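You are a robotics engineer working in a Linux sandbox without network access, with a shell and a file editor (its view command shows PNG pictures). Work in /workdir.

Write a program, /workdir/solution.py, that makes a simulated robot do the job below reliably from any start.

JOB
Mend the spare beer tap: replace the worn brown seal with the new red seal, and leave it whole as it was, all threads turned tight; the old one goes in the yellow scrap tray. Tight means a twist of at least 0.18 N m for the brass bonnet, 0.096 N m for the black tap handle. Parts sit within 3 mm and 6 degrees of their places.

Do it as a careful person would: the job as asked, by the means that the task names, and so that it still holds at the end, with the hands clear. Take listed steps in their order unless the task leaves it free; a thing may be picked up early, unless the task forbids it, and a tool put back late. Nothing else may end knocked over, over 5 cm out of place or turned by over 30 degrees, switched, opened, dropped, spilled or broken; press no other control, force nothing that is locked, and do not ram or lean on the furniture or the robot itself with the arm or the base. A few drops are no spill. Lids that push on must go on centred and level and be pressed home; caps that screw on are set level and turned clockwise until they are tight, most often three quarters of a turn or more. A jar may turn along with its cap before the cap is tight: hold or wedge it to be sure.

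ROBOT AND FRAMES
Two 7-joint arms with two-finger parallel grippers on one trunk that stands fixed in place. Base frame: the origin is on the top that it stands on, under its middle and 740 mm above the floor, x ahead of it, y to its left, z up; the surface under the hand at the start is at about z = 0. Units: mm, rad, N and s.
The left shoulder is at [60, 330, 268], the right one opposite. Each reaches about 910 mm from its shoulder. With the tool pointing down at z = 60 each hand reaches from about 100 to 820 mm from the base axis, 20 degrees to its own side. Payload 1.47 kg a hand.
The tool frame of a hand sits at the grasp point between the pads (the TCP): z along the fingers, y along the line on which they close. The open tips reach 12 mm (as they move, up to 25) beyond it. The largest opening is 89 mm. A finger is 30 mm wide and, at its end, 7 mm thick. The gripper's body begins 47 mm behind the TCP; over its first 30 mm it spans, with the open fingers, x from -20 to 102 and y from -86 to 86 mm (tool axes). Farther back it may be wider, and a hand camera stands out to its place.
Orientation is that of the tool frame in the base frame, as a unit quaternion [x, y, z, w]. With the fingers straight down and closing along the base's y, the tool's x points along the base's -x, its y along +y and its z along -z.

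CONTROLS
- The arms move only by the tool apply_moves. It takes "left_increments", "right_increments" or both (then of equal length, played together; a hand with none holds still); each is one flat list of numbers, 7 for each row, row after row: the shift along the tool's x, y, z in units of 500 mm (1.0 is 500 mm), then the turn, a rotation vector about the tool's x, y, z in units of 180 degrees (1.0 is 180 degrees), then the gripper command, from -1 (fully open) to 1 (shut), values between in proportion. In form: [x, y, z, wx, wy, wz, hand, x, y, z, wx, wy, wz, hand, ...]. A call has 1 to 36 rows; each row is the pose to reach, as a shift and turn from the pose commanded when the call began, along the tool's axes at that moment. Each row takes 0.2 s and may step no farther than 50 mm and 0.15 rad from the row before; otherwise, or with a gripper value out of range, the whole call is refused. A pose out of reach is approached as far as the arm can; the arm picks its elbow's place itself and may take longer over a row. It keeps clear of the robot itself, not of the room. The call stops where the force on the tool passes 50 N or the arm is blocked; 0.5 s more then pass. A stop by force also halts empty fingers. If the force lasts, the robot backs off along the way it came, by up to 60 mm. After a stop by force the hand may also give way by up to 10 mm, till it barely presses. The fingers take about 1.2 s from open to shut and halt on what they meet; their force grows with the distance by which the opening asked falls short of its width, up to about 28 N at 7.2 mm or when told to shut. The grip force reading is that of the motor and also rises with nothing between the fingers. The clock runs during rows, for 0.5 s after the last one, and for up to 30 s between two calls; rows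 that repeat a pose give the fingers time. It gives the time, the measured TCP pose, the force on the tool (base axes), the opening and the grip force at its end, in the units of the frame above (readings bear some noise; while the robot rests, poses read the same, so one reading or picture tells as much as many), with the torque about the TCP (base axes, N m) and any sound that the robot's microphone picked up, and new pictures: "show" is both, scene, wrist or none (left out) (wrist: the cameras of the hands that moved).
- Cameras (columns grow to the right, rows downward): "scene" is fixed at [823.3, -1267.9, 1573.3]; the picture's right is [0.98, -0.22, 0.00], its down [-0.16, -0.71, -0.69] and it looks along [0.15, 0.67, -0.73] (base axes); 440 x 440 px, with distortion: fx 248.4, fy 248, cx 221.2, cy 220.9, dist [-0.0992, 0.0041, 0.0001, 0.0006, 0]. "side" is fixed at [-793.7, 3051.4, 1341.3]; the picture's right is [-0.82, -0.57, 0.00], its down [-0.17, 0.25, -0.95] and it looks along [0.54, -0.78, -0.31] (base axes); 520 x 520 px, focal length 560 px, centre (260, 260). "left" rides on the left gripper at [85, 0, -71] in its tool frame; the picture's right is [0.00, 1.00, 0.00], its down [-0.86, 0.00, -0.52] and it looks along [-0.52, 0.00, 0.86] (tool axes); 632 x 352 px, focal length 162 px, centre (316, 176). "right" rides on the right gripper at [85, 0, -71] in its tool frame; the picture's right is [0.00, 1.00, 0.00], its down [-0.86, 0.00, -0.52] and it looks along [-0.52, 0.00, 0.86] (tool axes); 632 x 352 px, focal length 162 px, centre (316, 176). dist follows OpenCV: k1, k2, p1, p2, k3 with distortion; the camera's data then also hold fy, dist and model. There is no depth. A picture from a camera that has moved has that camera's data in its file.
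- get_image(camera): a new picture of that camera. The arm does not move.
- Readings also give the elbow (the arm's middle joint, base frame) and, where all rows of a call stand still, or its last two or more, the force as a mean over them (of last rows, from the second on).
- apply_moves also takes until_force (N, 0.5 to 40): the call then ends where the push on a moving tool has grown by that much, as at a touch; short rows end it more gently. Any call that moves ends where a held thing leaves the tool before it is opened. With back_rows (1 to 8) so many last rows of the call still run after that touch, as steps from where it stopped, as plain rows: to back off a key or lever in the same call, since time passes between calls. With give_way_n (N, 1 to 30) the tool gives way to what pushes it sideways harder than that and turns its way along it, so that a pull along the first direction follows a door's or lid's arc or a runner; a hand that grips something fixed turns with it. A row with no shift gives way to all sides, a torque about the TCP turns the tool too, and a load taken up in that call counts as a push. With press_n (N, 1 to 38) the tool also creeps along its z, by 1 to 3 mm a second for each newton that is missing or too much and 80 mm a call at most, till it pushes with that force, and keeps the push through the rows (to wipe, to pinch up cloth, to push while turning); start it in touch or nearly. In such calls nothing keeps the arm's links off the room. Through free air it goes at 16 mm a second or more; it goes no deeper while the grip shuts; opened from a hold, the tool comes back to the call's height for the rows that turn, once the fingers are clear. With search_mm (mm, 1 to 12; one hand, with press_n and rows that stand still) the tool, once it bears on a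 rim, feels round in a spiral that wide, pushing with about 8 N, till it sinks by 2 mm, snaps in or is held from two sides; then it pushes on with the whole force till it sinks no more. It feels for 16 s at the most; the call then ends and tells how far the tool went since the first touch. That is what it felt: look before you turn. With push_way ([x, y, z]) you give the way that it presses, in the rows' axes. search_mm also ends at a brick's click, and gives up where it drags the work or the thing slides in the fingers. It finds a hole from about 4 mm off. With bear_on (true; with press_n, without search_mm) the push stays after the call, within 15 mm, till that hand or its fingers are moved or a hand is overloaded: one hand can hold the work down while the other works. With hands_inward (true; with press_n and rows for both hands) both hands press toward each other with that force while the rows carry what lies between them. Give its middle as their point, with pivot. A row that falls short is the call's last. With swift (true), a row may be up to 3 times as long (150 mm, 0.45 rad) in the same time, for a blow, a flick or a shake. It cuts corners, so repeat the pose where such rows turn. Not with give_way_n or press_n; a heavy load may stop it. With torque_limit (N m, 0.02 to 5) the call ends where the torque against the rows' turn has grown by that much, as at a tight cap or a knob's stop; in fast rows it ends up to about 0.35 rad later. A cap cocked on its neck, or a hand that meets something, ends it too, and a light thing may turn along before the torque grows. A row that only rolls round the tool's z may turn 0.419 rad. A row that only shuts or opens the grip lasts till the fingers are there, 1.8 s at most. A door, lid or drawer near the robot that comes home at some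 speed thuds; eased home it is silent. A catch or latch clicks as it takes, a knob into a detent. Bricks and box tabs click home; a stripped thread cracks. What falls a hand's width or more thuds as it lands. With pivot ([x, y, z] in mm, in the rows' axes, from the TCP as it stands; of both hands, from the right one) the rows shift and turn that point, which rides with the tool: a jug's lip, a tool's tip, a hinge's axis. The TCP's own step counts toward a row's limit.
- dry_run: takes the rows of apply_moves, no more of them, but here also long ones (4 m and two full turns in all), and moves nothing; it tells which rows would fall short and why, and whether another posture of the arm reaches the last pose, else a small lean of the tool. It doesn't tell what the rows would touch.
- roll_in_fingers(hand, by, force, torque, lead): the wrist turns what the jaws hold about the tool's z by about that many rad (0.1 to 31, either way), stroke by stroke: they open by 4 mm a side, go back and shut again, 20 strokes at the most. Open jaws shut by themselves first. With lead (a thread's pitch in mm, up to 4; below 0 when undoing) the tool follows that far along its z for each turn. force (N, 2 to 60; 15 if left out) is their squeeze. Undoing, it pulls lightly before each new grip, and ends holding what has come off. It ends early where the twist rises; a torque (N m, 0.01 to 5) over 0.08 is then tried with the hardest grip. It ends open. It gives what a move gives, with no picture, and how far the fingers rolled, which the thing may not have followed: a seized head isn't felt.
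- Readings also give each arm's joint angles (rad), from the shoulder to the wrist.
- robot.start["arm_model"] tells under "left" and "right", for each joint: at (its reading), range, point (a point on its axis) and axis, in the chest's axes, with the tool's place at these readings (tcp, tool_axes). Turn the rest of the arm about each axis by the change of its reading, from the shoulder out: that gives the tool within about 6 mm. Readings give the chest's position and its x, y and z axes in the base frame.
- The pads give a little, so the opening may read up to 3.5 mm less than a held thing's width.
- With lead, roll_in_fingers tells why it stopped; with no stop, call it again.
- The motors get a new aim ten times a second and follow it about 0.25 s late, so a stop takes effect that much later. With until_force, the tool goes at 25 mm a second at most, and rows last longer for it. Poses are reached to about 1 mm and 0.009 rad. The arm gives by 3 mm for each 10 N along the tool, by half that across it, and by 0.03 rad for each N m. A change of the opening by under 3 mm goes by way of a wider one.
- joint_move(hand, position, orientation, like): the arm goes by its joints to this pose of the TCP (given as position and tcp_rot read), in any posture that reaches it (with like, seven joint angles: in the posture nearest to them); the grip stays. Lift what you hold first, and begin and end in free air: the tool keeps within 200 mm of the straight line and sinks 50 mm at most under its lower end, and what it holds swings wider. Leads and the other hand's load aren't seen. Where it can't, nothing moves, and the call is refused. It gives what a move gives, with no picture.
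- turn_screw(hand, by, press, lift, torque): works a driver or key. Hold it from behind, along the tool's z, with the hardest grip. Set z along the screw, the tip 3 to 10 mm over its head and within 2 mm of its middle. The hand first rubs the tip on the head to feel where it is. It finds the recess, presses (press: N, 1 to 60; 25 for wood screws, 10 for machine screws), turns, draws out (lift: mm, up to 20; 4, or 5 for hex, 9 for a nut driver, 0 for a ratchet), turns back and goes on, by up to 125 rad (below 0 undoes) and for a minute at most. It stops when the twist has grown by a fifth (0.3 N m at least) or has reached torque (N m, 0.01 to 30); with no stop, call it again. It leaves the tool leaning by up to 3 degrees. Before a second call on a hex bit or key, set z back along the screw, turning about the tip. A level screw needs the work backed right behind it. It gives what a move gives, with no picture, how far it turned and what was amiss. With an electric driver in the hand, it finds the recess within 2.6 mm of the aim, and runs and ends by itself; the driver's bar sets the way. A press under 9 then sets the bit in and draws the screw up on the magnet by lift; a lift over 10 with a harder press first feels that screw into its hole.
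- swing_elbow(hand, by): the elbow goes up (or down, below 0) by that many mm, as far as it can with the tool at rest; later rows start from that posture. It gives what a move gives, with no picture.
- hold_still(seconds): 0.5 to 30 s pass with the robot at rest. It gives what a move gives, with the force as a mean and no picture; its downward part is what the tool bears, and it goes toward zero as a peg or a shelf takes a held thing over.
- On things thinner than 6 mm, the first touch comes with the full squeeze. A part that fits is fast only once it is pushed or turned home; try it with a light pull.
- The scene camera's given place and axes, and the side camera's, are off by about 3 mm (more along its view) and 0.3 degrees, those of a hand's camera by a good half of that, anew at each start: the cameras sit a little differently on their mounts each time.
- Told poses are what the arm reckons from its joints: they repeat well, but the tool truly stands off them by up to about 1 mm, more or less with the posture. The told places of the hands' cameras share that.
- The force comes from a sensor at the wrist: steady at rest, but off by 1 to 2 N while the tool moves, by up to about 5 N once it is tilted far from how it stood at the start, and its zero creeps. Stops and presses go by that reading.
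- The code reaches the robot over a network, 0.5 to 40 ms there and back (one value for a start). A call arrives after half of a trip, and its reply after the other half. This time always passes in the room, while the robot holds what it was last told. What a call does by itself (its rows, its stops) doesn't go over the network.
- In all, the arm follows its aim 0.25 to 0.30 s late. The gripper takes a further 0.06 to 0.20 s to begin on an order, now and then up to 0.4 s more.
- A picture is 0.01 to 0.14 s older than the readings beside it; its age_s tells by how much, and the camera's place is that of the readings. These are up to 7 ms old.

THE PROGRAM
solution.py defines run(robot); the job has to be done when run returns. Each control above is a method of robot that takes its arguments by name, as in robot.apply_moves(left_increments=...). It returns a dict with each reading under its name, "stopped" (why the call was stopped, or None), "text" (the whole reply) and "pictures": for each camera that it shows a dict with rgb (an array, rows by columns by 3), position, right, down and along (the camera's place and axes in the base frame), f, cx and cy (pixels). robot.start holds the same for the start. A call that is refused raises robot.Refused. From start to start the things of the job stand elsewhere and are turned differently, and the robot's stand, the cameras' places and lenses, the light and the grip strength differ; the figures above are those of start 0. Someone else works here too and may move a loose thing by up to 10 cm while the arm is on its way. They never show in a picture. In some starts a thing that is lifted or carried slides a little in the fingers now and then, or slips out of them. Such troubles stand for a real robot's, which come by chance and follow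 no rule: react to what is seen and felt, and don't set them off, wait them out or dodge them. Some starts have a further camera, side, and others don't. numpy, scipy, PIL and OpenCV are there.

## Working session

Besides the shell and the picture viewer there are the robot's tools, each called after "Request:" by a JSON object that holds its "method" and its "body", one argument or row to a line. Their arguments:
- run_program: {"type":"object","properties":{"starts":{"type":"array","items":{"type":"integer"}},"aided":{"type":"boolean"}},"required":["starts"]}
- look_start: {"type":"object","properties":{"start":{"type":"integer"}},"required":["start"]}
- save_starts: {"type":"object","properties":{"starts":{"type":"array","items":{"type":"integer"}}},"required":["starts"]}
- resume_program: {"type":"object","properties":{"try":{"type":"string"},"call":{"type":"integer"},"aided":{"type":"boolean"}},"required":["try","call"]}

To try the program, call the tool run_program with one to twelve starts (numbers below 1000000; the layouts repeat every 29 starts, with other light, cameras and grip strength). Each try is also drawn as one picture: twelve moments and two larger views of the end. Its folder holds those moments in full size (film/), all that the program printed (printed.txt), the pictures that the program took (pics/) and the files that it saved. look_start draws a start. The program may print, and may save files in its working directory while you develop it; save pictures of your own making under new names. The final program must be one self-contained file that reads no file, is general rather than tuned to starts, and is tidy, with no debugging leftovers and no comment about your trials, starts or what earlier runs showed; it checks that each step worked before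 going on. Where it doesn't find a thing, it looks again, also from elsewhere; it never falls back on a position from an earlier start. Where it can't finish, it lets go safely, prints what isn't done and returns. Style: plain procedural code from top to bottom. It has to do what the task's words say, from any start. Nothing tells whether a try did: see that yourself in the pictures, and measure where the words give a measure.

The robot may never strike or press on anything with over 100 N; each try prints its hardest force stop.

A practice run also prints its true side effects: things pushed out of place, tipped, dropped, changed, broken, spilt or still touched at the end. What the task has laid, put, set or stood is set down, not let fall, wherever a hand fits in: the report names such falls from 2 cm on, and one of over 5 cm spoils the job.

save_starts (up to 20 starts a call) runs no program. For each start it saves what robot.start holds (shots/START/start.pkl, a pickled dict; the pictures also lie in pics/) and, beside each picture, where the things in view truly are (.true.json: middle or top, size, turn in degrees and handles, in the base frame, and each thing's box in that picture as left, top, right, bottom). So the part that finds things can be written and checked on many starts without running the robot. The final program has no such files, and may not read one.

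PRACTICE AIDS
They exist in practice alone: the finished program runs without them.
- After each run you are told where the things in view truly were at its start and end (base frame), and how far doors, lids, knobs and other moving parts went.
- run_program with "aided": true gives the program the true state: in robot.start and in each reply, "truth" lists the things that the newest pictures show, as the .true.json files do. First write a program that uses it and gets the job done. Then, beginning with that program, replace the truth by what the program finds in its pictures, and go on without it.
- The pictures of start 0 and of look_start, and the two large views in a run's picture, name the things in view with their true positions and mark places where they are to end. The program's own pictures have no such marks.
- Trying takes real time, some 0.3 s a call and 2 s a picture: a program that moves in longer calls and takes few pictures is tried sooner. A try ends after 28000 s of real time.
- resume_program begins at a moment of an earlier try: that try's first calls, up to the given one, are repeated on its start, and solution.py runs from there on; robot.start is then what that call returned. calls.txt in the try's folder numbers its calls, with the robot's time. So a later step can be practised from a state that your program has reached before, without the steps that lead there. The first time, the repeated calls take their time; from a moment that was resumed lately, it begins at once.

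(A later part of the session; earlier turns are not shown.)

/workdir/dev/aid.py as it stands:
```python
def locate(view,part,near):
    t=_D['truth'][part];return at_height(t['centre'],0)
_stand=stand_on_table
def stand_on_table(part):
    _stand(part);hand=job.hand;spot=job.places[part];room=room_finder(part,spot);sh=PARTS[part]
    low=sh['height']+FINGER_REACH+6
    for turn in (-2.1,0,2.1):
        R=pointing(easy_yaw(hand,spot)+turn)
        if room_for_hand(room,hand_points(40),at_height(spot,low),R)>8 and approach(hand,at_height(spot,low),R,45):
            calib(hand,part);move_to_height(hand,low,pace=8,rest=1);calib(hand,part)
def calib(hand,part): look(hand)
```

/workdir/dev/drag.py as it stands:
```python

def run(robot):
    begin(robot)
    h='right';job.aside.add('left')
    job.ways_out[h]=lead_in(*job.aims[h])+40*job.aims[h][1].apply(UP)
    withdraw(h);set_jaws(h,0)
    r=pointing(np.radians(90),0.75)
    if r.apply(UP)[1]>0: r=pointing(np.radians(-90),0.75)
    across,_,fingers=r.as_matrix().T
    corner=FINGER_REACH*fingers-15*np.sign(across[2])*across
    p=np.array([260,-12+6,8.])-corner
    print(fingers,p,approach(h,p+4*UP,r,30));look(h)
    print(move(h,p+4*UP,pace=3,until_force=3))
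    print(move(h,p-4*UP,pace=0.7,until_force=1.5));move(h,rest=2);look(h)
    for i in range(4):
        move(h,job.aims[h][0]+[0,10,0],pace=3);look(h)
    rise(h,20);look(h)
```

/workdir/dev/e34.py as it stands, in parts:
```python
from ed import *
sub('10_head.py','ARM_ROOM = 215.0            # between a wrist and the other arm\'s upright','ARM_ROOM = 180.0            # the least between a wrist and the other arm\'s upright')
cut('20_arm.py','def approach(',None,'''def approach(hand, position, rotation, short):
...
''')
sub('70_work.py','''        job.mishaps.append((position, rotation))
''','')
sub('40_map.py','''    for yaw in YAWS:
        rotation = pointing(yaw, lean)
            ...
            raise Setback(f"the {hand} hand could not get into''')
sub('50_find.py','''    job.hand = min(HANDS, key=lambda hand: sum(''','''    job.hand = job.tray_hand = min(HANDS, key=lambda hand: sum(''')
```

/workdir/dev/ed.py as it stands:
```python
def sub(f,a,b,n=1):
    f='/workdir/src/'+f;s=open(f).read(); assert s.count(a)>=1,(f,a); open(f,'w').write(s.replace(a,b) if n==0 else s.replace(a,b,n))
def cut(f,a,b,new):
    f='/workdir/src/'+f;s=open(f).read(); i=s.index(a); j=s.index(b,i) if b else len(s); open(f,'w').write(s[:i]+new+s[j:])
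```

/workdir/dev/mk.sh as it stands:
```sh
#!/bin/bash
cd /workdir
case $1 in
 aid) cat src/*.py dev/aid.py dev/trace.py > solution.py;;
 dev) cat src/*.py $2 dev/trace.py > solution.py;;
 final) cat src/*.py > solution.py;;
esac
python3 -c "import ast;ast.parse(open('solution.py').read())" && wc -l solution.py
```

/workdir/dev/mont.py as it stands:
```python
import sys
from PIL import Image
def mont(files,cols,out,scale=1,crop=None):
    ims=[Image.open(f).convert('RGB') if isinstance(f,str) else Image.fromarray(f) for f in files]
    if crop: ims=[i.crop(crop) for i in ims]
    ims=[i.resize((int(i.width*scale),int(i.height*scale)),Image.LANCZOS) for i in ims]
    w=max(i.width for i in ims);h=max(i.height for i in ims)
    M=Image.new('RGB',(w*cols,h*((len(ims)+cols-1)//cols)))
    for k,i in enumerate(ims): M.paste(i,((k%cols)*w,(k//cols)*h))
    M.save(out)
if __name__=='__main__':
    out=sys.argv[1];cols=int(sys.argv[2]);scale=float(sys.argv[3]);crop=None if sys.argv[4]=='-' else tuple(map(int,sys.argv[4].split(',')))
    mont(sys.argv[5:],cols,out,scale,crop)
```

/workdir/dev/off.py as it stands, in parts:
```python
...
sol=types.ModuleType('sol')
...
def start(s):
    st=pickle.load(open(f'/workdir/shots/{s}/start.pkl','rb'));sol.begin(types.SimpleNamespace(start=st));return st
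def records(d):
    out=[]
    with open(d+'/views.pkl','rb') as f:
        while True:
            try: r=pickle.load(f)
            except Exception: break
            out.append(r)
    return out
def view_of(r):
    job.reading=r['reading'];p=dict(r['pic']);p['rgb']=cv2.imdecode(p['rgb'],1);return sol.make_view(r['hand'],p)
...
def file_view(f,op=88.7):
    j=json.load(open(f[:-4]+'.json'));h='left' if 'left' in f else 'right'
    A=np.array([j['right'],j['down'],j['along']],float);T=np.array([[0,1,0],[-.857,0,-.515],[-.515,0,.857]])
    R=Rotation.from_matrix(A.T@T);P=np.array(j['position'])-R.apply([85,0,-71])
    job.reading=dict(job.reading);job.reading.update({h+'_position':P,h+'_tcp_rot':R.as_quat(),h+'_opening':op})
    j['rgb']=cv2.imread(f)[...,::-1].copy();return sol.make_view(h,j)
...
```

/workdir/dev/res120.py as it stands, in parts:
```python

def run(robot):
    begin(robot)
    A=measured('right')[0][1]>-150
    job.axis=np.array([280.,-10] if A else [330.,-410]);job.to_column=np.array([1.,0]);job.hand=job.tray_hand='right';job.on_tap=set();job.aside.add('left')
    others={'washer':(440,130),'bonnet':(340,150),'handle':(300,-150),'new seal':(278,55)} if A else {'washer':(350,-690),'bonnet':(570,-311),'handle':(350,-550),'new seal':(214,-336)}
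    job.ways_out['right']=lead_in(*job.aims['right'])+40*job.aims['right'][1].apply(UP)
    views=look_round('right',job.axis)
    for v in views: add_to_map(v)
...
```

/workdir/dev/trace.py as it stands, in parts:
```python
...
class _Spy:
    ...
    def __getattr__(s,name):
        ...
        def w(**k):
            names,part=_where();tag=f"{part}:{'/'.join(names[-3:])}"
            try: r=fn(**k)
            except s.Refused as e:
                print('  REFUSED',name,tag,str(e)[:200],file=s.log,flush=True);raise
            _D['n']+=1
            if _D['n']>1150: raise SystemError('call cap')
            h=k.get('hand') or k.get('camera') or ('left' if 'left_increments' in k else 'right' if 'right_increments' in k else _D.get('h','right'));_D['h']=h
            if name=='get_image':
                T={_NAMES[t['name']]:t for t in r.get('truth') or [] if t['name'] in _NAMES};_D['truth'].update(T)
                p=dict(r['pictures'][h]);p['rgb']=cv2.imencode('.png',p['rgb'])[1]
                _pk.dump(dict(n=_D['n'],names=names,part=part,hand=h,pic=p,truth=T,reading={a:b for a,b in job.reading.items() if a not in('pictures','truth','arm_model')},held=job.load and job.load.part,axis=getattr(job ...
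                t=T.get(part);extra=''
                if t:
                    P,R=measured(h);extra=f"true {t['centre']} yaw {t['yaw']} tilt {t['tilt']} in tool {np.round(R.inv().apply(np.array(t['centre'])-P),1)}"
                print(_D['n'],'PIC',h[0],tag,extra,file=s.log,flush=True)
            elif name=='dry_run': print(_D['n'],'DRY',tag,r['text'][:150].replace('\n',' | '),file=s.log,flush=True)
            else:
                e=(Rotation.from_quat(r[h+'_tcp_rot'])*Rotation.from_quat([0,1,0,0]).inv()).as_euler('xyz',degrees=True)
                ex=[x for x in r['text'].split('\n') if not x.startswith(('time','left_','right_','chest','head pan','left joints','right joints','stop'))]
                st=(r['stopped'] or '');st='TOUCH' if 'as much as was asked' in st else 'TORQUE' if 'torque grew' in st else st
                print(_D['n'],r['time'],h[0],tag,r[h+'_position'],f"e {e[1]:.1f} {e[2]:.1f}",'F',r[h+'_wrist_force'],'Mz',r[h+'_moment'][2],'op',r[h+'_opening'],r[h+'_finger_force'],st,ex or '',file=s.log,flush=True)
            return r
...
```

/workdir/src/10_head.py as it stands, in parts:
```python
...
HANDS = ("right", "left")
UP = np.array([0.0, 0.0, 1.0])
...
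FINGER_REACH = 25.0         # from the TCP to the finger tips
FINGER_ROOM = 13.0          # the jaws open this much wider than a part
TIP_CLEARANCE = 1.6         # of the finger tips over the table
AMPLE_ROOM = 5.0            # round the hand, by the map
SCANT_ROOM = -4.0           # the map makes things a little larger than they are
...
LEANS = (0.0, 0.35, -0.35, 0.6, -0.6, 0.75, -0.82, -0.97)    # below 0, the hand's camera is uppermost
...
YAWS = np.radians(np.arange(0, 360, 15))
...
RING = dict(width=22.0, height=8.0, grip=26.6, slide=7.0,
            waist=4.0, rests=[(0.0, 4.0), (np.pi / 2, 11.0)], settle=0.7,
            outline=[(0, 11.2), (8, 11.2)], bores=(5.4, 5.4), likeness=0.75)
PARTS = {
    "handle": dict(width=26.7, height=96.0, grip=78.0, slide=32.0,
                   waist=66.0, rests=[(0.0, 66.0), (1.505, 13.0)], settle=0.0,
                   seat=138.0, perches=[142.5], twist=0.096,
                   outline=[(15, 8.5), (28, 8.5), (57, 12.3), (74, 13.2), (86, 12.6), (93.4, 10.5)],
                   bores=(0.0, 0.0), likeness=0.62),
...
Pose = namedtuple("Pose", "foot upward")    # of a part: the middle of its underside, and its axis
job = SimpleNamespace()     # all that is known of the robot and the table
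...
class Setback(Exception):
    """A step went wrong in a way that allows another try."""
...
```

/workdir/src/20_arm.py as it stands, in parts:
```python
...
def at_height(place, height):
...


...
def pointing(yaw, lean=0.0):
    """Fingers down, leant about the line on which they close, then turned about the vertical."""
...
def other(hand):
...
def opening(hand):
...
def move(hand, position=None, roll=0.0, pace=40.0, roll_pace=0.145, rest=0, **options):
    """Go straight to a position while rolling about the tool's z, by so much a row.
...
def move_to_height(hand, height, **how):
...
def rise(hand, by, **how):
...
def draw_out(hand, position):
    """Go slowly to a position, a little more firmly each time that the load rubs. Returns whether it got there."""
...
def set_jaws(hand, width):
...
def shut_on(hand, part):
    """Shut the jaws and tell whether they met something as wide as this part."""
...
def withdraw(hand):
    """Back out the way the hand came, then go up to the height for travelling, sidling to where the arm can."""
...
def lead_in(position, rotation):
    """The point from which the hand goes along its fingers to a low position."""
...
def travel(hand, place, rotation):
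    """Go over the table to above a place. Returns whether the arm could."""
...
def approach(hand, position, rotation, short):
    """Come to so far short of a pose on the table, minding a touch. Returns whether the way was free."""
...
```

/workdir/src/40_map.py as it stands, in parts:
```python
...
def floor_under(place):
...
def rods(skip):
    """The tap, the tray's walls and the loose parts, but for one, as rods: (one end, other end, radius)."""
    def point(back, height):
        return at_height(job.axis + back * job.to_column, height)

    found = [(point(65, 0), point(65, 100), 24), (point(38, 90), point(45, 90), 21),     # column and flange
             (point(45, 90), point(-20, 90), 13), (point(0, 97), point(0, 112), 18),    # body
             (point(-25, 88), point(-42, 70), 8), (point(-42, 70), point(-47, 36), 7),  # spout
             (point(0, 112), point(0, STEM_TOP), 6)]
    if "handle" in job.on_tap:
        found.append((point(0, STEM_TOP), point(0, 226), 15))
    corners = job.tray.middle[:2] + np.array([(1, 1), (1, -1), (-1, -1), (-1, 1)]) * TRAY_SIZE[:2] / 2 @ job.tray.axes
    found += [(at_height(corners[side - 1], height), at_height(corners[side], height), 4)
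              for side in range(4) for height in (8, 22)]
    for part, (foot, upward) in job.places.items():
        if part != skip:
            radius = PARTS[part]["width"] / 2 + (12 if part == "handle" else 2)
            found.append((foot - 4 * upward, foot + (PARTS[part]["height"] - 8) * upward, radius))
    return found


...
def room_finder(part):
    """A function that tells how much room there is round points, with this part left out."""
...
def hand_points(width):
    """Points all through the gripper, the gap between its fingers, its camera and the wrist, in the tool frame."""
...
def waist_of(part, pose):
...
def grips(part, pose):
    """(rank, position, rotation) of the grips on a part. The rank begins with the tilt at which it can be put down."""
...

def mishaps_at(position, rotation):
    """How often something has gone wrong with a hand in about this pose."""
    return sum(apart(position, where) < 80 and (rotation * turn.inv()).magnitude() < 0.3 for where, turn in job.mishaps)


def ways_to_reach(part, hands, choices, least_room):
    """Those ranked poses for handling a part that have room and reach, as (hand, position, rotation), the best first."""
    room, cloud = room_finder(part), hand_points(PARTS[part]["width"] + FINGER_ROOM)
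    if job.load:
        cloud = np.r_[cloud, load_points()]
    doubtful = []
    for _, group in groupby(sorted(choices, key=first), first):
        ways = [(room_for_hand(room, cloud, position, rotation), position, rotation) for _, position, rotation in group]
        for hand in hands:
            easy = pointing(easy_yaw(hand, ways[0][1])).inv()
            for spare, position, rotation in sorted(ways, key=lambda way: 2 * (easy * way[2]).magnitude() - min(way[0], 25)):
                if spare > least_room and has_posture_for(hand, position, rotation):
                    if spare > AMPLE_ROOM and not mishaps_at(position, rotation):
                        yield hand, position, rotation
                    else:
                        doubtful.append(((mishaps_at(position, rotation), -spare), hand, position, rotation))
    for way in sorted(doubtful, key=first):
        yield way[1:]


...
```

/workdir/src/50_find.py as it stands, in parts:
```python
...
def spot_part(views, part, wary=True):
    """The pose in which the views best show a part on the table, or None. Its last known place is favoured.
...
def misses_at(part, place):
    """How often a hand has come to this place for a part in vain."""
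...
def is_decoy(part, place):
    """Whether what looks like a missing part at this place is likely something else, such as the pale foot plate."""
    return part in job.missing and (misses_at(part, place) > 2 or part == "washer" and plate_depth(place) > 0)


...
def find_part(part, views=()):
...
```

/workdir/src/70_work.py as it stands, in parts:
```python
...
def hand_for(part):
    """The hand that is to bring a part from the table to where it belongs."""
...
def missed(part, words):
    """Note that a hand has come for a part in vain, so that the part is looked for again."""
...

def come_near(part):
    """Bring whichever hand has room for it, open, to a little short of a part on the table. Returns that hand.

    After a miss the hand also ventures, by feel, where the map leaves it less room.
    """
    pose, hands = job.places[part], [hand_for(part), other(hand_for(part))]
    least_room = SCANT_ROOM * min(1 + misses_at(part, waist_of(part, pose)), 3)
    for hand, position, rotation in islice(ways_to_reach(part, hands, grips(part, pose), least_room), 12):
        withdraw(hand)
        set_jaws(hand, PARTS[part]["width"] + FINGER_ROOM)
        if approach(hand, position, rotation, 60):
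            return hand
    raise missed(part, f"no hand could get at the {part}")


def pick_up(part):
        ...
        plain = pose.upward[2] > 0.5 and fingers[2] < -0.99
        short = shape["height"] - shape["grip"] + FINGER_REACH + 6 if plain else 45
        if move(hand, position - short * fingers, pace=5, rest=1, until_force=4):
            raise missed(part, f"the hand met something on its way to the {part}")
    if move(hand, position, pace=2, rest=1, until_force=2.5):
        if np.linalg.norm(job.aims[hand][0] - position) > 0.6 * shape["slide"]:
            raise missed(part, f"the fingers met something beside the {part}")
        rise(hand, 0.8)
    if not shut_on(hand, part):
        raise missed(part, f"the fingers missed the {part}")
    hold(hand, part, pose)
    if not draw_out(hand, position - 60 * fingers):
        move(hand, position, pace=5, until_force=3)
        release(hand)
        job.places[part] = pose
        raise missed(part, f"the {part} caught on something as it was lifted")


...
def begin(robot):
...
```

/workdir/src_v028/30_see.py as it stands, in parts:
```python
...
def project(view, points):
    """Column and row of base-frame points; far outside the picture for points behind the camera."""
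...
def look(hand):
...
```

View /workdir/view/m.png

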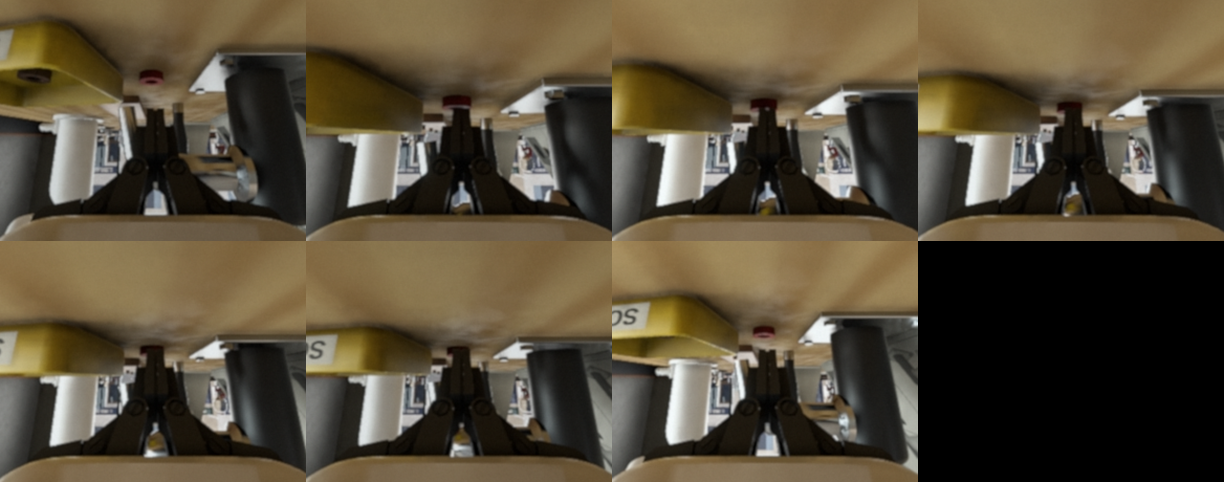

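```bash
cd /workdir; sed -i 's/np.array(\[260,-12+6,8.\])/np.array([260,-12+3,8.])/; s/move(h,rest=2);look/rise(h,-1.2,rest=2);look/' dev/drag.py; sed -i "s/t=T.get(part);extra/t=T.get(part or 'new seal');extra/" dev/trace.py; dev/mk.sh dev dev/drag.py
```

```text
1581 solution.py
```

Request:
{"method": "resume_program", "body": {
  "try": "028_start120",
  "call": 200,
  "aided": true
}}

```text
start 120: the program ran to its end; ended at 385 s after 23 calls; force stops 0; side effects: none; picture: runs/036_start120/film.png
truly, at the start (base frame, mm): new red seal middle [278.0, 55.0, 4.0], turned -3.0 degrees; brass bonnet middle [280.0, -10.0, 114.0], turned -90.0 degrees; black tap handle middle [280.0, -10.0, 186.0], turned -90.0 degrees; scrap tray top [166.0, 11.0, 4.0], turned -169.0 degrees
truly, at the end (base frame, mm): new red seal middle [256.0, -12.0, 4.0], turned -11.0 degrees; black tap handle middle [300.0, -150.0, 48.0], turned -138.0 degrees; worn brown seal middle [165.0, 8.0, 8.0], turned 30.0 degrees; scrap tray top [166.0, 11.0, 4.0], turned -169.0 degrees; yellow scrap tray middle [166.0, 11.0, 13.0], turned -169.0 degrees; peg board middle [210.0, -185.0, 10.0], turned -90.0 degrees; brass salt holder middle [180.0, 295.0, 18.0], turned -90.0 degrees; beer tap leaflet middle [507.0, -174.0, 133.0], turned -84.0 degrees; egg carrier middle [330.0, 360.0, 9.0], turned -90.0 degrees; long black stem middle [180.0, 370.0, 23.0], turned -90.0 degrees; blue salt shaker middle [180.0, 705.0, 32.0], turned -90.0 degrees; short brass stem middle [180.0, 435.0, 17.0], turned -90.0 degrees; boiled egg middle [338.0, 796.0, 35.0], turned -90.0 degrees; pulp egg flat middle [270.0, 830.0, 9.0], turned -90.0 degrees
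[ 0.   -0.68 -0.73] [260.    -2.93  36.52] True
False
True
```

```bash
cd /workdir; tail -17 runs/036_start120/trace.txt | cut -c1-120
```

```text
##### False
11 377.4 r None: [259.8, -2.7, 36.2] e -43.0 -89.9 F [-0.6, 0.3, 0.7] Mz 0.07 op 0.0 20.2 TOUCH 
##### True
12 378.6 r None: [259.8, -2.6, 36.2] e -43.1 -89.9 F [-1.4, -0.5, 3.2] Mz 0.08 op 0.0 20.3  
13 PIC r None:look true [257.0, -12.0, 4.0] yaw -6.0 tilt 0 in tool [15.1 -2.8 29.9]
14 380.0 r None: [261.0, 5.6, 37.2] e -43.3 -90.0 F [-1.3, -1.7, 8.3] Mz 0.12 op 0.0 20.7  
15 PIC r None:look true [258.0, -6.0, 10.0] yaw -10.0 tilt 42 in tool [10.2 -3.  27.7]
16 381.5 r None: [259.8, 17.6, 34.7] e -43.0 -89.8 F [-0.6, 0.0, 0.2] Mz 0.07 op 0.0 20.6  
17 PIC r None:look true [256.0, -12.0, 4.0] yaw -11.0 tilt 0 in tool [-0.7 -3.8 42.6]
18 382.9 r None: [260.2, 27.3, 34.6] e -43.0 -89.8 F [-0.6, 0.0, 0.2] Mz 0.07 op 0.0 20.1  
19 PIC r None:look true [256.0, -12.0, 4.0] yaw -11.0 tilt 0 in tool [-7.9 -4.3 49.2]
20 384.4 r None: [260.2, 37.4, 35.1] e -43.0 -89.8 F [-0.4, 0.2, 0.2] Mz 0.06 op 0.0 20.1  
21 PIC r None:look true [256.0, -12.0, 4.0] yaw -11.0 tilt 0 in tool [-14.9  -4.3  56.4]
22 385.2 r None: [259.9, 37.0, 54.6] e -43.0 -89.8 F [-0.5, 0.0, 0.1] Mz 0.06 op 0.0 20.3  
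23 PIC r None:look true [256.0, -12.0, 4.0] yaw -11.0 tilt 0 in tool [-1.4 -4.  70.4]
shifts {'right': array([0., 0., 0.]), 'left': array([0., 0., 0.])} axis 0
cpu 0
```

```bash
cd /workdir; cat > dev/drag.py <<'E'

def run(robot):
    begin(robot)
    h='right';job.aside.add('left')
    job.ways_out[h]=lead_in(*job.aims[h])+40*job.aims[h][1].apply(UP)
    withdraw(h);set_jaws(h,13)
    r=pointing(np.radians(90),0.75)
    if r.apply(UP)[1]>0: r=pointing(np.radians(-90),0.75)
    across,_,fingers=r.as_matrix().T
    corner=FINGER_REACH*fingers-15*np.sign(across[2])*across
    p=np.array([257+10,-12,8.])-corner
    print(fingers,p,approach(h,p+3*UP,r,30));look(h)
    print(move(h,p+3*UP,pace=3,until_force=3))
    print(move(h,p-4*UP,pace=0.7,until_force=1.5));look(h)
    set_jaws(h,0);look(h)
    rise(h,3);look(h)
    for i in range(3):
        move(h,job.aims[h][0]-20*fingers,pace=4);look(h)
    travel(h,np.array([260,120.,0]),pointing(np.radians(-90),0.6));look(h)
E
dev/mk.sh dev dev/drag.py
```

```text
1583 solution.py
```

Request:
{"method": "resume_program", "body": {
  "try": "028_start120",
  "call": 200,
  "aided": true
}}

```text
start 120: the program ran to its end; ended at 386 s after 26 calls; force stops 0; side effects: none; picture: runs/037_start120/film.png
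truly, at the start (base frame, mm): new red seal middle [278.0, 55.0, 4.0], turned -3.0 degrees; brass bonnet middle [280.0, -10.0, 114.0], turned -90.0 degrees; black tap handle middle [280.0, -10.0, 186.0], turned -90.0 degrees; scrap tray top [166.0, 11.0, 4.0], turned -169.0 degrees
truly, at the end (base frame, mm): new red seal middle [257.0, -12.0, 4.0], turned -6.0 degrees; white lever washer middle [440.0, 130.0, 4.0], turned -30.0 degrees; brass bonnet middle [340.0, 150.0, 14.0], turned -167.0 degrees; black tap handle middle [300.0, -150.0, 48.0], turned -138.0 degrees; worn brown seal middle [165.0, 8.0, 8.0], turned 30.0 degrees; scrap tray top [166.0, 11.0, 4.0], turned -169.0 degrees; yellow scrap tray middle [166.0, 11.0, 13.0], turned -169.0 degrees; brass salt holder middle [180.0, 295.0, 18.0], turned -90.0 degrees; blue salt shaker middle [180.0, 705.0, 32.0], turned -90.0 degrees; long black stem middle [180.0, 370.0, 23.0], turned -90.0 degrees; egg carrier middle [330.0, 360.0, 9.0], turned -90.0 degrees; boiled egg middle [338.0, 796.0, 35.0], turned -90.0 degrees; pulp egg flat middle [270.0, 830.0, 9.0], turned -90.0 degrees; peg board middle [210.0, -185.0, 10.0], turned -90.0 degrees; short brass stem middle [180.0, 435.0, 17.0], turned -90.0 degrees; beer tap leaflet middle [507.0, -174.0, 133.0], turned -84.0 degrees
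[ 0.   -0.68 -0.73] [267.    -5.93  36.52] True
True
True
```

```bash
cd /workdir; tail -22 runs/037_start120/trace.txt | cut -c1-130
```

```text
9 PIC r None:look true [257.0, -12.0, 4.0] yaw -6.0 tilt 0 in tool [19.8 -9.8 60.3]
10 373.7 r None: [267.2, 8.6, 55.4] e -42.8 -89.9 F [-0.5, 1.3, 0.0] Mz 0.04 op 13.2 0.1 TOUCH 
##### True
11 374.9 r None: [267.2, 8.1, 54.3] e -42.8 -89.9 F [-0.3, 0.8, 0.3] Mz 0.05 op 13.2 0.1 TOUCH 
##### True
12 PIC r None:look true [257.0, -12.0, 4.0] yaw -6.0 tilt 0 in tool [ 19.4 -10.2  50.6]
13 376.2 r None:set_jaws [267.2, 8.1, 54.2] e -42.8 -89.9 F [-0.3, 0.3, 0.5] Mz 0.05 op 0.0 20.5  
14 PIC r None:look true [257.0, -12.0, 4.0] yaw -6.0 tilt 0 in tool [ 19.4 -10.2  50.5]
15 377.0 r None: [267.1, 8.2, 57.6] e -42.8 -89.9 F [-0.8, 0.3, 0.4] Mz 0.08 op 0.0 20.8  
16 PIC r None:look true [257.0, -12.0, 4.0] yaw -6.0 tilt 0 in tool [ 21.6 -10.1  53.1]
17 378.9 r None: [267.2, 21.7, 72.1] e -42.8 -89.8 F [-0.5, 0.4, 0.2] Mz 0.06 op 0.0 19.8  
18 PIC r None:look true [257.0, -12.0, 4.0] yaw -6.0 tilt 0 in tool [ 21.6 -10.   72.9]
19 380.7 r None: [266.5, 34.9, 86.5] e -42.8 -89.8 F [-0.5, 0.2, 0.2] Mz 0.05 op 0.0 20.5  
20 PIC r None:look true [257.0, -12.0, 4.0] yaw -6.0 tilt 0 in tool [21.6 -9.3 92.4]
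21 382.4 r None: [266.7, 49.4, 101.2] e -42.8 -89.8 F [-0.3, 0.2, 0.4] Mz 0.03 op 0.0 20.7  
22 PIC r None:look true [257.0, -12.0, 4.0] yaw -6.0 tilt 0 in tool [ 21.   -9.4 113.1]
23 383.2 r None:travel/swing_to/withdraw [267.2, 54.8, 105.6] e -42.8 -89.8 F [-0.4, 0.4, 0.5] Mz 0.05 op 0.0 20.3  
24 385.1 r None:travel/swing_to/withdraw [266.7, 55.4, 290.2] e -42.7 -89.9 F [-0.6, -0.1, 0.0] Mz 0.06 op 0.0 20.8  
25 386.2 r None:travel/swing_to/joint_move [259.9, 120.6, 290.0] e -34.5 -89.9 F [-0.3, 0.5, -0.5] Mz 0.04 op 0.0 21.1  
26 PIC r None:look true [257.0, -12.0, 4.0] yaw -6.0 tilt 0 in tool [ 52.9  -3.  310.8]
shifts {'right': array([0., 0., 0.]), 'left': array([0., 0., 0.])} axis 0
cpu 1
```

```bash
cd /workdir/dev; cat > t44.py <<'E'
from off import *
start(4);R=records('/workdir/runs/037_start120');Q=records('/workdir/runs/035_start120')
mont([view_of(r).rgb[130:310,220:412] for r in (R[0],R[1],Q[1])],3,'/workdir/view/m.png',2.4)
job.axis=np.array([280.,-10]);job.to_column=np.array([1.,0]);job.tray=types.SimpleNamespace(middle=np.array([166,11,4.]),axes=np.array([[.98,.19],[-.19,.98]]));job.on_tap=set()
r=sol.pointing(-np.pi/2,.75)
for p,w in (([267.2,8.1,54.3],13.2),([257.2,11.5,56.3],2.9),([260.3,.5,36],0),([260.3,8,50],0)):
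    C=sol.hand_points(w);P=r.apply(C)+p
    for a,b,rad in sol.rods('x')[:7]:
        s=np.clip((P-a)@(b-a)/((b-a)@(b-a)),0,1);d=np.linalg.norm(P-a-s[:,None]*(b-a),axis=1)-rad
        if d.min()<8: print(p,a,b,d.min().round(1),C[d.argmin()])
E
python3 t44.py
```

```text
[267.2, 8.1, 54.3] [318. -10.  90.] [325. -10.  90.] 1.9 [-19.    48.6  -27.04]
[267.2, 8.1, 54.3] [325. -10.  90.] [260. -10.  90.] 7.7 [-17.    -6.6  -16.38]
[267.2, 8.1, 54.3] [280. -10.  97.] [280. -10. 112.] 7.5 [-17.    13.35 -16.38]
[267.2, 8.1, 54.3] [255. -10.  88.] [238. -10.  70.] 4.9 [-15.   -19.6   -0.54]
[267.2, 8.1, 54.3] [238. -10.  70.] [233. -10.  36.] 4.4 [-15.   -19.6    9.96]
[257.2, 11.5, 56.3] [255. -10.  88.] [238. -10.  70.] 3.1 [-15.   -14.45   4.75]
[257.2, 11.5, 56.3] [238. -10.  70.] [233. -10.  36.] 0.3 [-15.   -14.45  10.  ]
[260.3, 0.5, 36] [255. -10.  88.] [238. -10.  70.] 6.1 [-17.   -20.25 -16.33]
[260.3, 0.5, 36] [238. -10.  70.] [233. -10.  36.] -0.9 [-17. -27. -11.]
[260.3, 8, 50] [318. -10.  90.] [325. -10.  90.] 7.4 [-19.  42. -27.]
[260.3, 8, 50] [255. -10.  88.] [238. -10.  70.] 5.2 [-17.   -20.25 -11.  ]
[260.3, 8, 50] [238. -10.  70.] [233. -10.  36.] 4.7 [-15. -13.  10.]
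```

View /workdir/view/m.png

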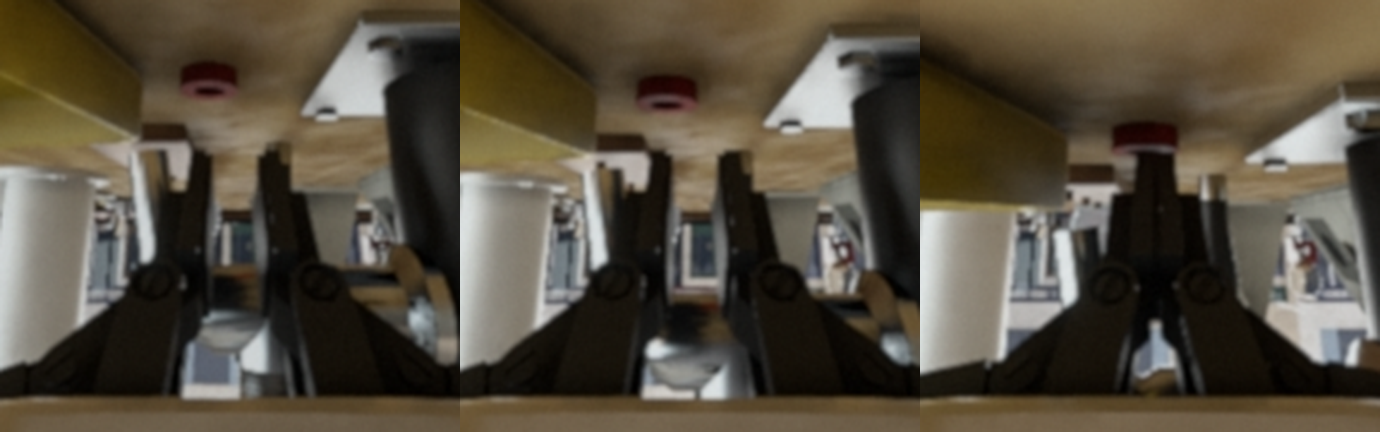

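```bash
cd /workdir; cat > dev/drag.py <<'E'

def pinch(h,q,r,up):
    withdraw(h);set_jaws(h,13)
    across,close,fingers=r.as_matrix().T
    corner=FINGER_REACH*fingers-15*np.sign(across[2])*across
    p=np.array(q)+10*close*np.sign(close[0])-corner
    print(approach(h,p+up*UP,r,30),move(h,p+up*UP,pace=3,until_force=3),move(h,p-4*UP,pace=0.7,until_force=1.5));look(h)
    set_jaws(h,0);look(h)
    rise(h,1);look(h)
    move(h,job.aims[h][0]-50*fingers,pace=4);look(h)
    travel(h,np.array([260,120.,0]),r);look(h)
def run(robot):
    begin(robot)
    h='right';job.aside.add('left')
    job.ways_out[h]=lead_in(*job.aims[h])+40*job.aims[h][1].apply(UP)
    r=pointing(np.radians(-90),0.75)
    pinch(h,[257,-11,8.],r,0.5)
    r=pointing(np.radians(-90),0.6)
    approach(h,np.array([260,100.,45]),r,10);move_to_height(h,25,pace=1.3,until_force=3);look(h);set_jaws(h,17);look(h);rise(h,40);look(h)
    part='washer'
    pinch(h,[440,130,8.],pointing(np.radians(-120),-0.6),3)
E
dev/mk.sh dev dev/drag.py; cd dev; cat > t46.py <<'E'
from off import *
start(4);R={r['n']:r for r in records('/workdir/runs/032_start120')};Q=records('/workdir/runs/035_start120')
V=[(view_of(R[n]),[280.,-10]) for n in (828,183,53)]+[(view_of(Q[-1]),[280.,-10]),(file_view('/workdir/runs/028_start128/pics/238_right.png'),[330.,-410])]
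V+=[(view_of(r),[280.,-10]) for r in records('/workdir/runs/037_start120')[6:7]]
ims=[]
for v,ax in V:
    job.axis=np.array(ax);job.to_column=np.array([1.,0]);job.tray=types.SimpleNamespace(middle=np.array([1660,11,4.]),axes=np.eye(2));job.on_tap=set()
    im=cv2.resize(v.rgb,None,fx=2,fy=2,interpolation=cv2.INTER_CUBIC);m=np.zeros(im.shape[:2],np.uint8)
    S=np.random.default_rng(0).normal(size=(600,3));S/=np.linalg.norm(S,axis=1,keepdims=True)
    for a,b,rad in sol.rods('x')[:-8]:
        P=sol.project(v,np.r_[a+rad*S,b+rad*S]);P=P[P[:,0]>-5000]
        if len(P): cv2.fillConvexPoly(m,cv2.convexHull(np.clip(P*2+.5,-9000,9000).astype(np.int32)),1)
    im[m!=cv2.erode(m,None)]=(0,255,0)
    c=np.clip((sol.project(v,[ax[0]-10,ax[1],70])*2).astype(int),[210,160],[1264-210,704-160]);ims.append(im[c[1]-160:c[1]+160,c[0]-210:c[0]+210])
mont(ims,3,'/workdir/view/m.png')
E
python3 t46.py
```

```text
1585 solution.py
```

View /workdir/view/m.png

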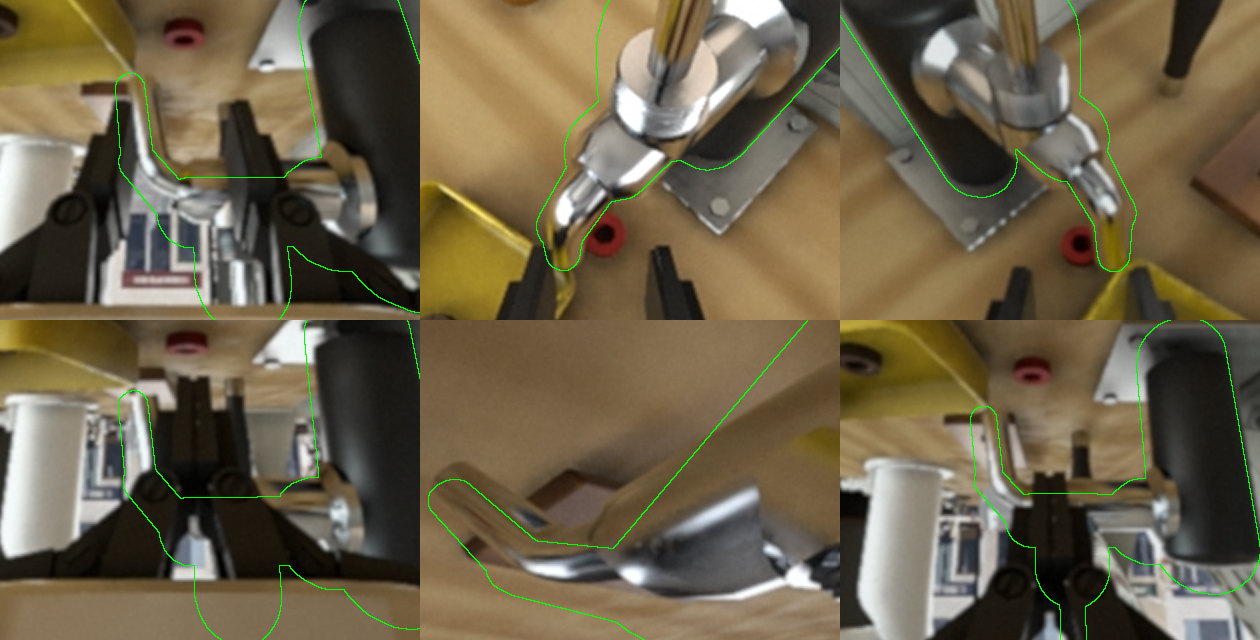

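Request:
{"method": "resume_program", "body": {
  "try": "028_start120",
  "call": 200,
  "aided": true
}}

```text
start 120: the program crashed; ended at 423 s after 47 calls; force stops 0; side effects: none; picture: runs/038_start120/film.png
truly, at the start (base frame, mm): new red seal middle [278.0, 55.0, 4.0], turned -3.0 degrees; brass bonnet middle [280.0, -10.0, 114.0], turned -90.0 degrees; black tap handle middle [280.0, -10.0, 186.0], turned -90.0 degrees; scrap tray top [166.0, 11.0, 4.0], turned -169.0 degrees
truly, at the end (base frame, mm): new red seal middle [256.0, 24.0, 4.0], turned -16.0 degrees; white lever washer middle [487.0, 63.0, 4.0], turned -144.0 degrees; brass bonnet middle [340.0, 150.0, 14.0], turned -167.0 degrees; black tap handle middle [300.0, -150.0, 48.0], turned -138.0 degrees; worn brown seal middle [165.0, 8.0, 8.0], turned 30.0 degrees; scrap tray top [166.0, 11.0, 4.0], turned -169.0 degrees; beer tap leaflet middle [507.0, -174.0, 133.0], turned -84.0 degrees; blue salt shaker middle [180.0, 705.0, 32.0], turned -90.0 degrees; yellow scrap tray middle [166.0, 11.0, 13.0], turned -169.0 degrees; boiled egg middle [338.0, 796.0, 35.0], turned -90.0 degrees; egg carrier middle [330.0, 360.0, 9.0], turned -90.0 degrees; pulp egg flat middle [270.0, 830.0, 9.0], turned -90.0 degrees; brass salt holder middle [180.0, 295.0, 18.0], turned -90.0 degrees; peg board middle [210.0, -185.0, 10.0], turned -90.0 degrees
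True False False
True False False
Traceback (most recent call last):
  File "solution.py", line 1583, in run
    _run(spy)
    ~~~~^^^^^
  File "solution.py", line 1525, in run
    pinch(h,[440,130,8.],pointing(np.radians(-120),-0.6),3)
    ~~~~~^^^^^^^^^^^^^^^^^^^^^^^^^^^^^^^^^^^^^^^^^^^^^^^^^^
  File "solution.py", line 1515, in pinch
    travel(h,np.array([260,120.,0]),r);look(h)
    ~~~~~~^^^^^^^^^^^^^^^^^^^^^^^^^^^^
  File "solution.py", line 375, in travel
    return swing_to(hand, over_table(place), rotation)
  File "solution.py", line 345, in swing_to
    if joint_move(hand, position, rotation, joints):
       ~~~~~~~~~~^^^^^^^^^^^^^^^^^^^^^^^^^^^^^^^^^^
  File "solution.py", line 321, in joint_move
    check_outcome(job.reading["stopped"])
    ~~~~~~~~~~~~~^^^^^^^^^^^^^^^^^^^^^^^^
  File "solution.py", line 200, in check_outcome
    raise kind(trouble)
<run_path>.Setback: stopped (right hand): the held thing left the tool; the commanded pose is now the measured one
```

```bash
cd /workdir; grep -v -E "approach|withdraw" runs/038_start120/trace.txt | cut -c1-140 | sed 's/ e [-0-9. ]*F/ F/; s/Mz [-0-9.]*//; s/None://'
```

```text
3 363.1 r pinch/set_jaws [278.6, 55.1, 290.0] F [-0.6, 0.3, 0.0]  op 13.2 0.1  
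4 364.9 r travel/swing_to/joint_move [267.1, 56.3, 290.5] F [-0.5, 0.0, 0.1]  op 13.2 0.1  
9 375.2 r pinch [267.2, -4.7, 37.7] F [-0.5, 0.1, 0.3]  op 13.2 0.0  
10 377.1 r pinch [267.1, -4.9, 33.3] F [-0.7, 0.3, 0.5]  op 13.2 0.0  
##### True False False
11 PIC r pinch/look true [257.0, -12.0, 4.0] yaw -6.0 tilt 0 in tool [ 14.7 -10.1  26.3]
12 378.6 r pinch/set_jaws [267.1, -4.9, 33.6] F [-0.9, -0.1, 1.7]  op 4.8 25.6  
13 PIC r pinch/look true [259.0, -10.0, 4.0] yaw -15.0 tilt 0 in tool [16.4 -8.1 25.2]
14 379.4 r pinch [267.1, -4.9, 33.6] F [-0.5, 0.1, 0.8]  op 4.8 25.9  
15 PIC r pinch/look true [259.0, -10.0, 4.0] yaw -16.0 tilt 0 in tool [16.4 -8.1 25.2]
16 382.6 r pinch [267.0, 29.8, 70.6] F [-0.4, 0.2, 0.4]  op 4.8 26.8  
17 PIC r pinch/look true [259.0, 24.0, 41.0] yaw -16.0 tilt 1 in tool [15.9 -8.  25.7]
18 PIC r pinch/look true [259.0, 24.0, 41.0] yaw -16.0 tilt 1 in tool [15.9 -8.  25.7]
19 389.4 r  [267.2, 29.2, 33.3] F [-0.7, 0.1, 0.3]  op 4.8 26.3 TOUCH 
20 PIC r look true [259.0, 24.0, 4.0] yaw -17.0 tilt 0 in tool [16.1 -8.2 25. ]
21 390.7 r set_jaws [267.2, 29.2, 33.3] F [-0.6, 0.1, 0.2]  op 16.8 0.0  
22 PIC r look true [256.0, 24.0, 4.0] yaw -16.0 tilt 0 in tool [ 16.1 -11.2  25. ]
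23 391.5 r  [267.1, 29.2, 73.6] F [-0.7, 0.0, 0.3]  op 16.8 0.2  
24 PIC r look true [256.0, 24.0, 4.0] yaw -16.0 tilt 0 in tool [ 43.4 -11.1  54.7]
27 395.4 r pinch/set_jaws [266.9, 56.6, 290.5] F [-0.6, 0.2, 0.2]  op 12.7 0.2  
28 396.6 r travel/swing_to/joint_move [269.7, 44.9, 400.3] F [-0.4, -0.2, 0.0]  op 12.7 0.0  
29 397.9 r travel/swing_to/joint_move [293.2, 31.4, 400.0] F [-0.4, 0.3, 0.0]  op 12.7 0.2  
30 399.8 r travel/swing_to/joint_move [422.8, 80.3, 289.9] F [-0.8, 0.2, -0.1]  op 12.7 0.1  
35 409.6 r pinch [447.9, 123.9, 40.3] F [-0.7, 0.3, -0.1]  op 12.7 0.1  
36 412.2 r pinch [448.2, 124.2, 33.9] F [-0.8, 0.1, -0.1]  op 12.7 0.0  
##### True False False
37 PIC r pinch/look 
38 413.6 r pinch/set_jaws [448.3, 124.2, 34.0] F [-0.6, 0.3, 0.3]  op 5.5 26.3  
39 PIC r pinch/look 
40 414.4 r pinch [447.6, 124.5, 34.3] F [-0.6, 0.5, -0.1]  op 5.5 27.0  
41 PIC r pinch/look 
42 417.6 r pinch [434.3, 99.1, 75.9] F [-0.4, 0.5, 0.1]  op 5.5 27.1  
43 PIC r pinch/look 
46 421.3 r travel/swing_to/joint_move [422.6, 79.7, 290.4] F [-1.2, 0.5, -0.1]  op 0.0 22.4 stopped (right hand):
47 422.9 r travel/swing_to/joint_move [422.7, 79.6, 290.4] F [-0.8, 0.3, -0.3]  op 0.0 22.6  
```

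```bash
cd /workdir/dev; cat > e35.py <<'E'
from ed import *
sub('10_head.py','''TIP_CLEARANCE =''','''WALL_JAWS = 13.0            # their opening round a ring's wall
TIP_CLEARANCE =''')
sub('40_map.py','(point(38, 90), point(45, 90), 21)','(point(38, 87), point(45, 87), 21)')
sub('40_map.py','(point(45, 90), point(-20, 90), 13)','(point(45, 87), point(-20, 87), 13)')
sub('40_map.py','(point(-25, 88), point(-42, 70), 8), (point(-42, 70)','(point(-25, 85), point(-42, 68), 8), (point(-42, 68)')
sub('40_map.py','''def mishaps_at(''','''def way_back(rotation):
    """The level way along which a leaning hand draws a ring into the open."""
    back = at_height(rotation.apply(-UP), 0)
    return 45 * back / np.linalg.norm(back)


def wall_grips(part):
    """(rank, position, rotation) that put a finger's lower corner over a flat ring's hole, with a free way back."""
    foot, room, cloud = job.places[part].foot, room_finder(part), hand_points(WALL_JAWS)
    for yaw, lean, side in product(YAWS, [lean for lean in LEANS if abs(lean) > 0.5], (1, -1)):
        rotation = pointing(yaw, lean)
        corner = [15 * np.sign(lean), side * (WALL_JAWS + 7) / 2, FINGER_REACH]
        position, way = foot + (RING["height"] + 1) * UP - rotation.apply(corner), way_back(rotation)
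        track = np.linspace(foot + way / 3, foot + way, 5) + RING["height"] * UP
        if room(track).min() > 8 and room(position + way + rotation.apply(cloud)).min() > 0:
            yield 0, position, rotation


def mishaps_at(''')
sub('40_map.py','def ways_to_reach(part, hands, choices, least_room):','def ways_to_reach(part, hands, choices, least_room, jaws=None):')
sub('40_map.py','room_finder(part), hand_points(PARTS[part]["width"] + FINGER_ROOM)','room_finder(part), hand_points(jaws or PARTS[part]["width"] + FINGER_ROOM)')
sub('50_find.py','(misses_at(part, place) > 2 or part','(misses_at(part, place) in (3, 7) or part')
cut('70_work.py','def come_near','    if not shut_on(hand, part):\n        raise missed','''def come_near(part, choices, jaws):
    """Bring whichever hand has room for it, open, to a little short of one of these grips. Returns hand and position.

    After a miss the hand also ventures, by feel, where the map leaves it less room.
    """
    hands = [hand_for(part), other(hand_for(part))]
    least_room = SCANT_ROOM * min(1 + misses_at(part, waist_of(part, job.places[part])), 3)
    for hand, position, rotation in islice(ways_to_reach(part, hands, choices, least_room, jaws), 12):
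        withdraw(hand)
        set_jaws(hand, jaws)
        if approach(hand, position, rotation, 60):
            return hand, position
    raise missed(part, f"no hand could get at the {part}")


def reach_for(part, choices, jaws):
    """Bring a hand to one of these grips, looking at the part twice more on the way down. Returns that hand."""
    shape = PARTS[part]
    hand, position = come_near(part, choices, jaws)
    rotation = job.aims[hand][1]
    fingers = rotation.apply(UP)
    for _ in range(2):
        pose = spot_part([look(hand)], part)
        if pose is None:
            raise missed(part, f"the {part} is not to be seen where it was")
        last, job.places[part] = job.places[part], pose
        shift = waist_of(part, pose) - waist_of(part, last)
        askew = abs(rotation.inv().apply(pose.upward)[1]) > 0.35 or pose.upward @ last.upward < 0.7
        if askew or np.linalg.norm(shift) > 12:
            raise Setback(f"the {part} does not lie as it was last seen")
        position = position + shift
        plain = pose.upward[2] > 0.5 and fingers[2] < -0.99
        short = shape["height"] - shape["grip"] + FINGER_REACH + 6 if plain else 45
        if move(hand, position - short * fingers, pace=5, rest=1, until_force=4):
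            raise missed(part, f"the hand met something on its way to the {part}")
    if move(hand, position, pace=2, rest=1, until_force=2.5):
        if np.linalg.norm(job.aims[hand][0] - position) > 0.6 * shape["slide"]:
            raise missed(part, f"the fingers met something beside the {part}")
        rise(hand, 0.8)
    return hand


def draw_into_open(part):
    """Take a flat ring by its wall and draw it along, just over the table, to where there is room to grip it."""
    hand = reach_for(part, wall_grips(part), WALL_JAWS)
    start, rotation = job.aims[hand]
    rise(hand, -5, pace=0.7, until_force=1.5)
    set_jaws(hand, 0)
    if not 2 < opening(hand) < 8:
        raise missed(part, f"the fingers missed the {part}'s wall")
    rise(hand, 2.5)
    move(hand, job.aims[hand][0] + way_back(rotation), pace=3, until_force=4)
    place = job.places[part].foot + job.aims[hand][0] - start
    job.places[part] = Pose(at_height(place, floor_under(place)), UP)
    rise(hand, -9, pace=0.7, until_force=1.5)
    set_jaws(hand, WALL_JAWS)
    rise(hand, 7)


def is_hemmed_in(part):
    """Whether a part is a flat ring that no hand has ample room to grip."""
    pose = job.places[part]
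    flat_ring = "twist" not in PARTS[part] and pose.upward[2] > 0.5
    return flat_ring and not any(ways_to_reach(part, HANDS, grips(part, pose), AMPLE_ROOM))


def pick_up(part):
    """Take a part from the table. At every other try, a hemmed-in ring is first drawn into the open."""
    if part in job.missing:
        find_part(part)
    if misses_at(part, job.places[part].foot) % 2 and is_hemmed_in(part):
        draw_into_open(part)
    hand = reach_for(part, grips(part, job.places[part]), PARTS[part]["width"] + FINGER_ROOM)
    pose, (position, rotation) = job.places[part], job.aims[hand]
''')
sub('70_work.py','if not draw_out(hand, position - 60 * fingers):','if not draw_out(hand, position - 60 * rotation.apply(UP)):')
E
python3 e35.py; cd ..; dev/mk.sh dev dev/res120.py
```

```text
1632 solution.py
```

Request:
{"method": "resume_program", "body": {
  "try": "028_start120",
  "call": 200,
  "aided": true
}}

```text
start 120: the program crashed; ended at 1247 s after 550 calls; force stops 0; side effects: none; picture: runs/039_start120/film.png
truly, at the start (base frame, mm): new red seal middle [278.0, 55.0, 4.0], turned -3.0 degrees; brass bonnet middle [280.0, -10.0, 114.0], turned -90.0 degrees; black tap handle middle [280.0, -10.0, 186.0], turned -90.0 degrees; scrap tray top [166.0, 11.0, 4.0], turned -169.0 degrees
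truly, at the end (base frame, mm): new red seal middle [257.0, -12.0, 4.0], turned -6.0 degrees; white lever washer middle [440.0, 130.0, 4.0], turned -30.0 degrees; brass bonnet middle [340.0, 150.0, 14.0], turned -167.0 degrees; black tap handle middle [300.0, -150.0, 48.0], turned -138.0 degrees; worn brown seal middle [165.0, 8.0, 8.0], turned 30.0 degrees; scrap tray top [166.0, 11.0, 4.0], turned -169.0 degrees; yellow scrap tray middle [166.0, 11.0, 13.0], turned -169.0 degrees; peg board middle [210.0, -185.0, 10.0], turned -90.0 degrees; brass salt holder middle [180.0, 295.0, 18.0], turned -90.0 degrees; beer tap leaflet middle [507.0, -174.0, 133.0], turned -84.0 degrees; egg carrier middle [330.0, 360.0, 9.0], turned -90.0 degrees; long black stem middle [180.0, 370.0, 23.0], turned -90.0 degrees; blue salt shaker middle [180.0, 705.0, 32.0], turned -90.0 degrees; boiled egg middle [338.0, 796.0, 35.0], turned -90.0 degrees; pulp egg flat middle [270.0, 830.0, 9.0], turned -90.0 degrees
Trying again: no hand could get at the new seal.
Trying again: the new seal is not to be seen where it was.
Trying again: the fingers met something beside the new seal.
Trying again: the hand met something on its way to the new seal.
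Trying again: the new seal is not to be seen where it was.
Trying again: the new seal is not to be seen where it was.
Trying again: the new seal is not to be seen where it was.
Trying again: the new seal is not to be seen where it was.
Trying again: the new seal is not to be seen where it was.
Trying again: the new seal is not to be seen where it was.
Trying again: the new seal is not to be seen where it was.
Trying again: the fingers met something beside the new seal.
Trying again: the new seal is not to be seen where it was.
Traceback (most recent call last):
  File "solution.py", line 1630, in run
    _run(spy)
    ~~~~^^^^^
  File "solution.py", line 1571, in run
    persist(carry,'new seal',put_on)
    ~~~~~~~^^^^^^^^^^^^^^^^^^^^^^^^^
  File "solution.py", line 1502, in persist
    return step(*arguments)
  File "solution.py", line 1473, in carry
    pick_up(part)
    ~~~~~~~^^^^^^
  File "solution.py", line 1211, in pick_up
    draw_into_open(part)
    ~~~~~~~~~~~~~~^^^^^^
  File "solution.py", line 1184, in draw_into_open
    hand = reach_for(part, wall_grips(part), WALL_JAWS)
  File "solution.py", line 1174, in reach_for
    raise missed(part, f"the hand met something on its way to the {part}")
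<run_path>.Unfinished: the hand met something on its way to the new seal
```

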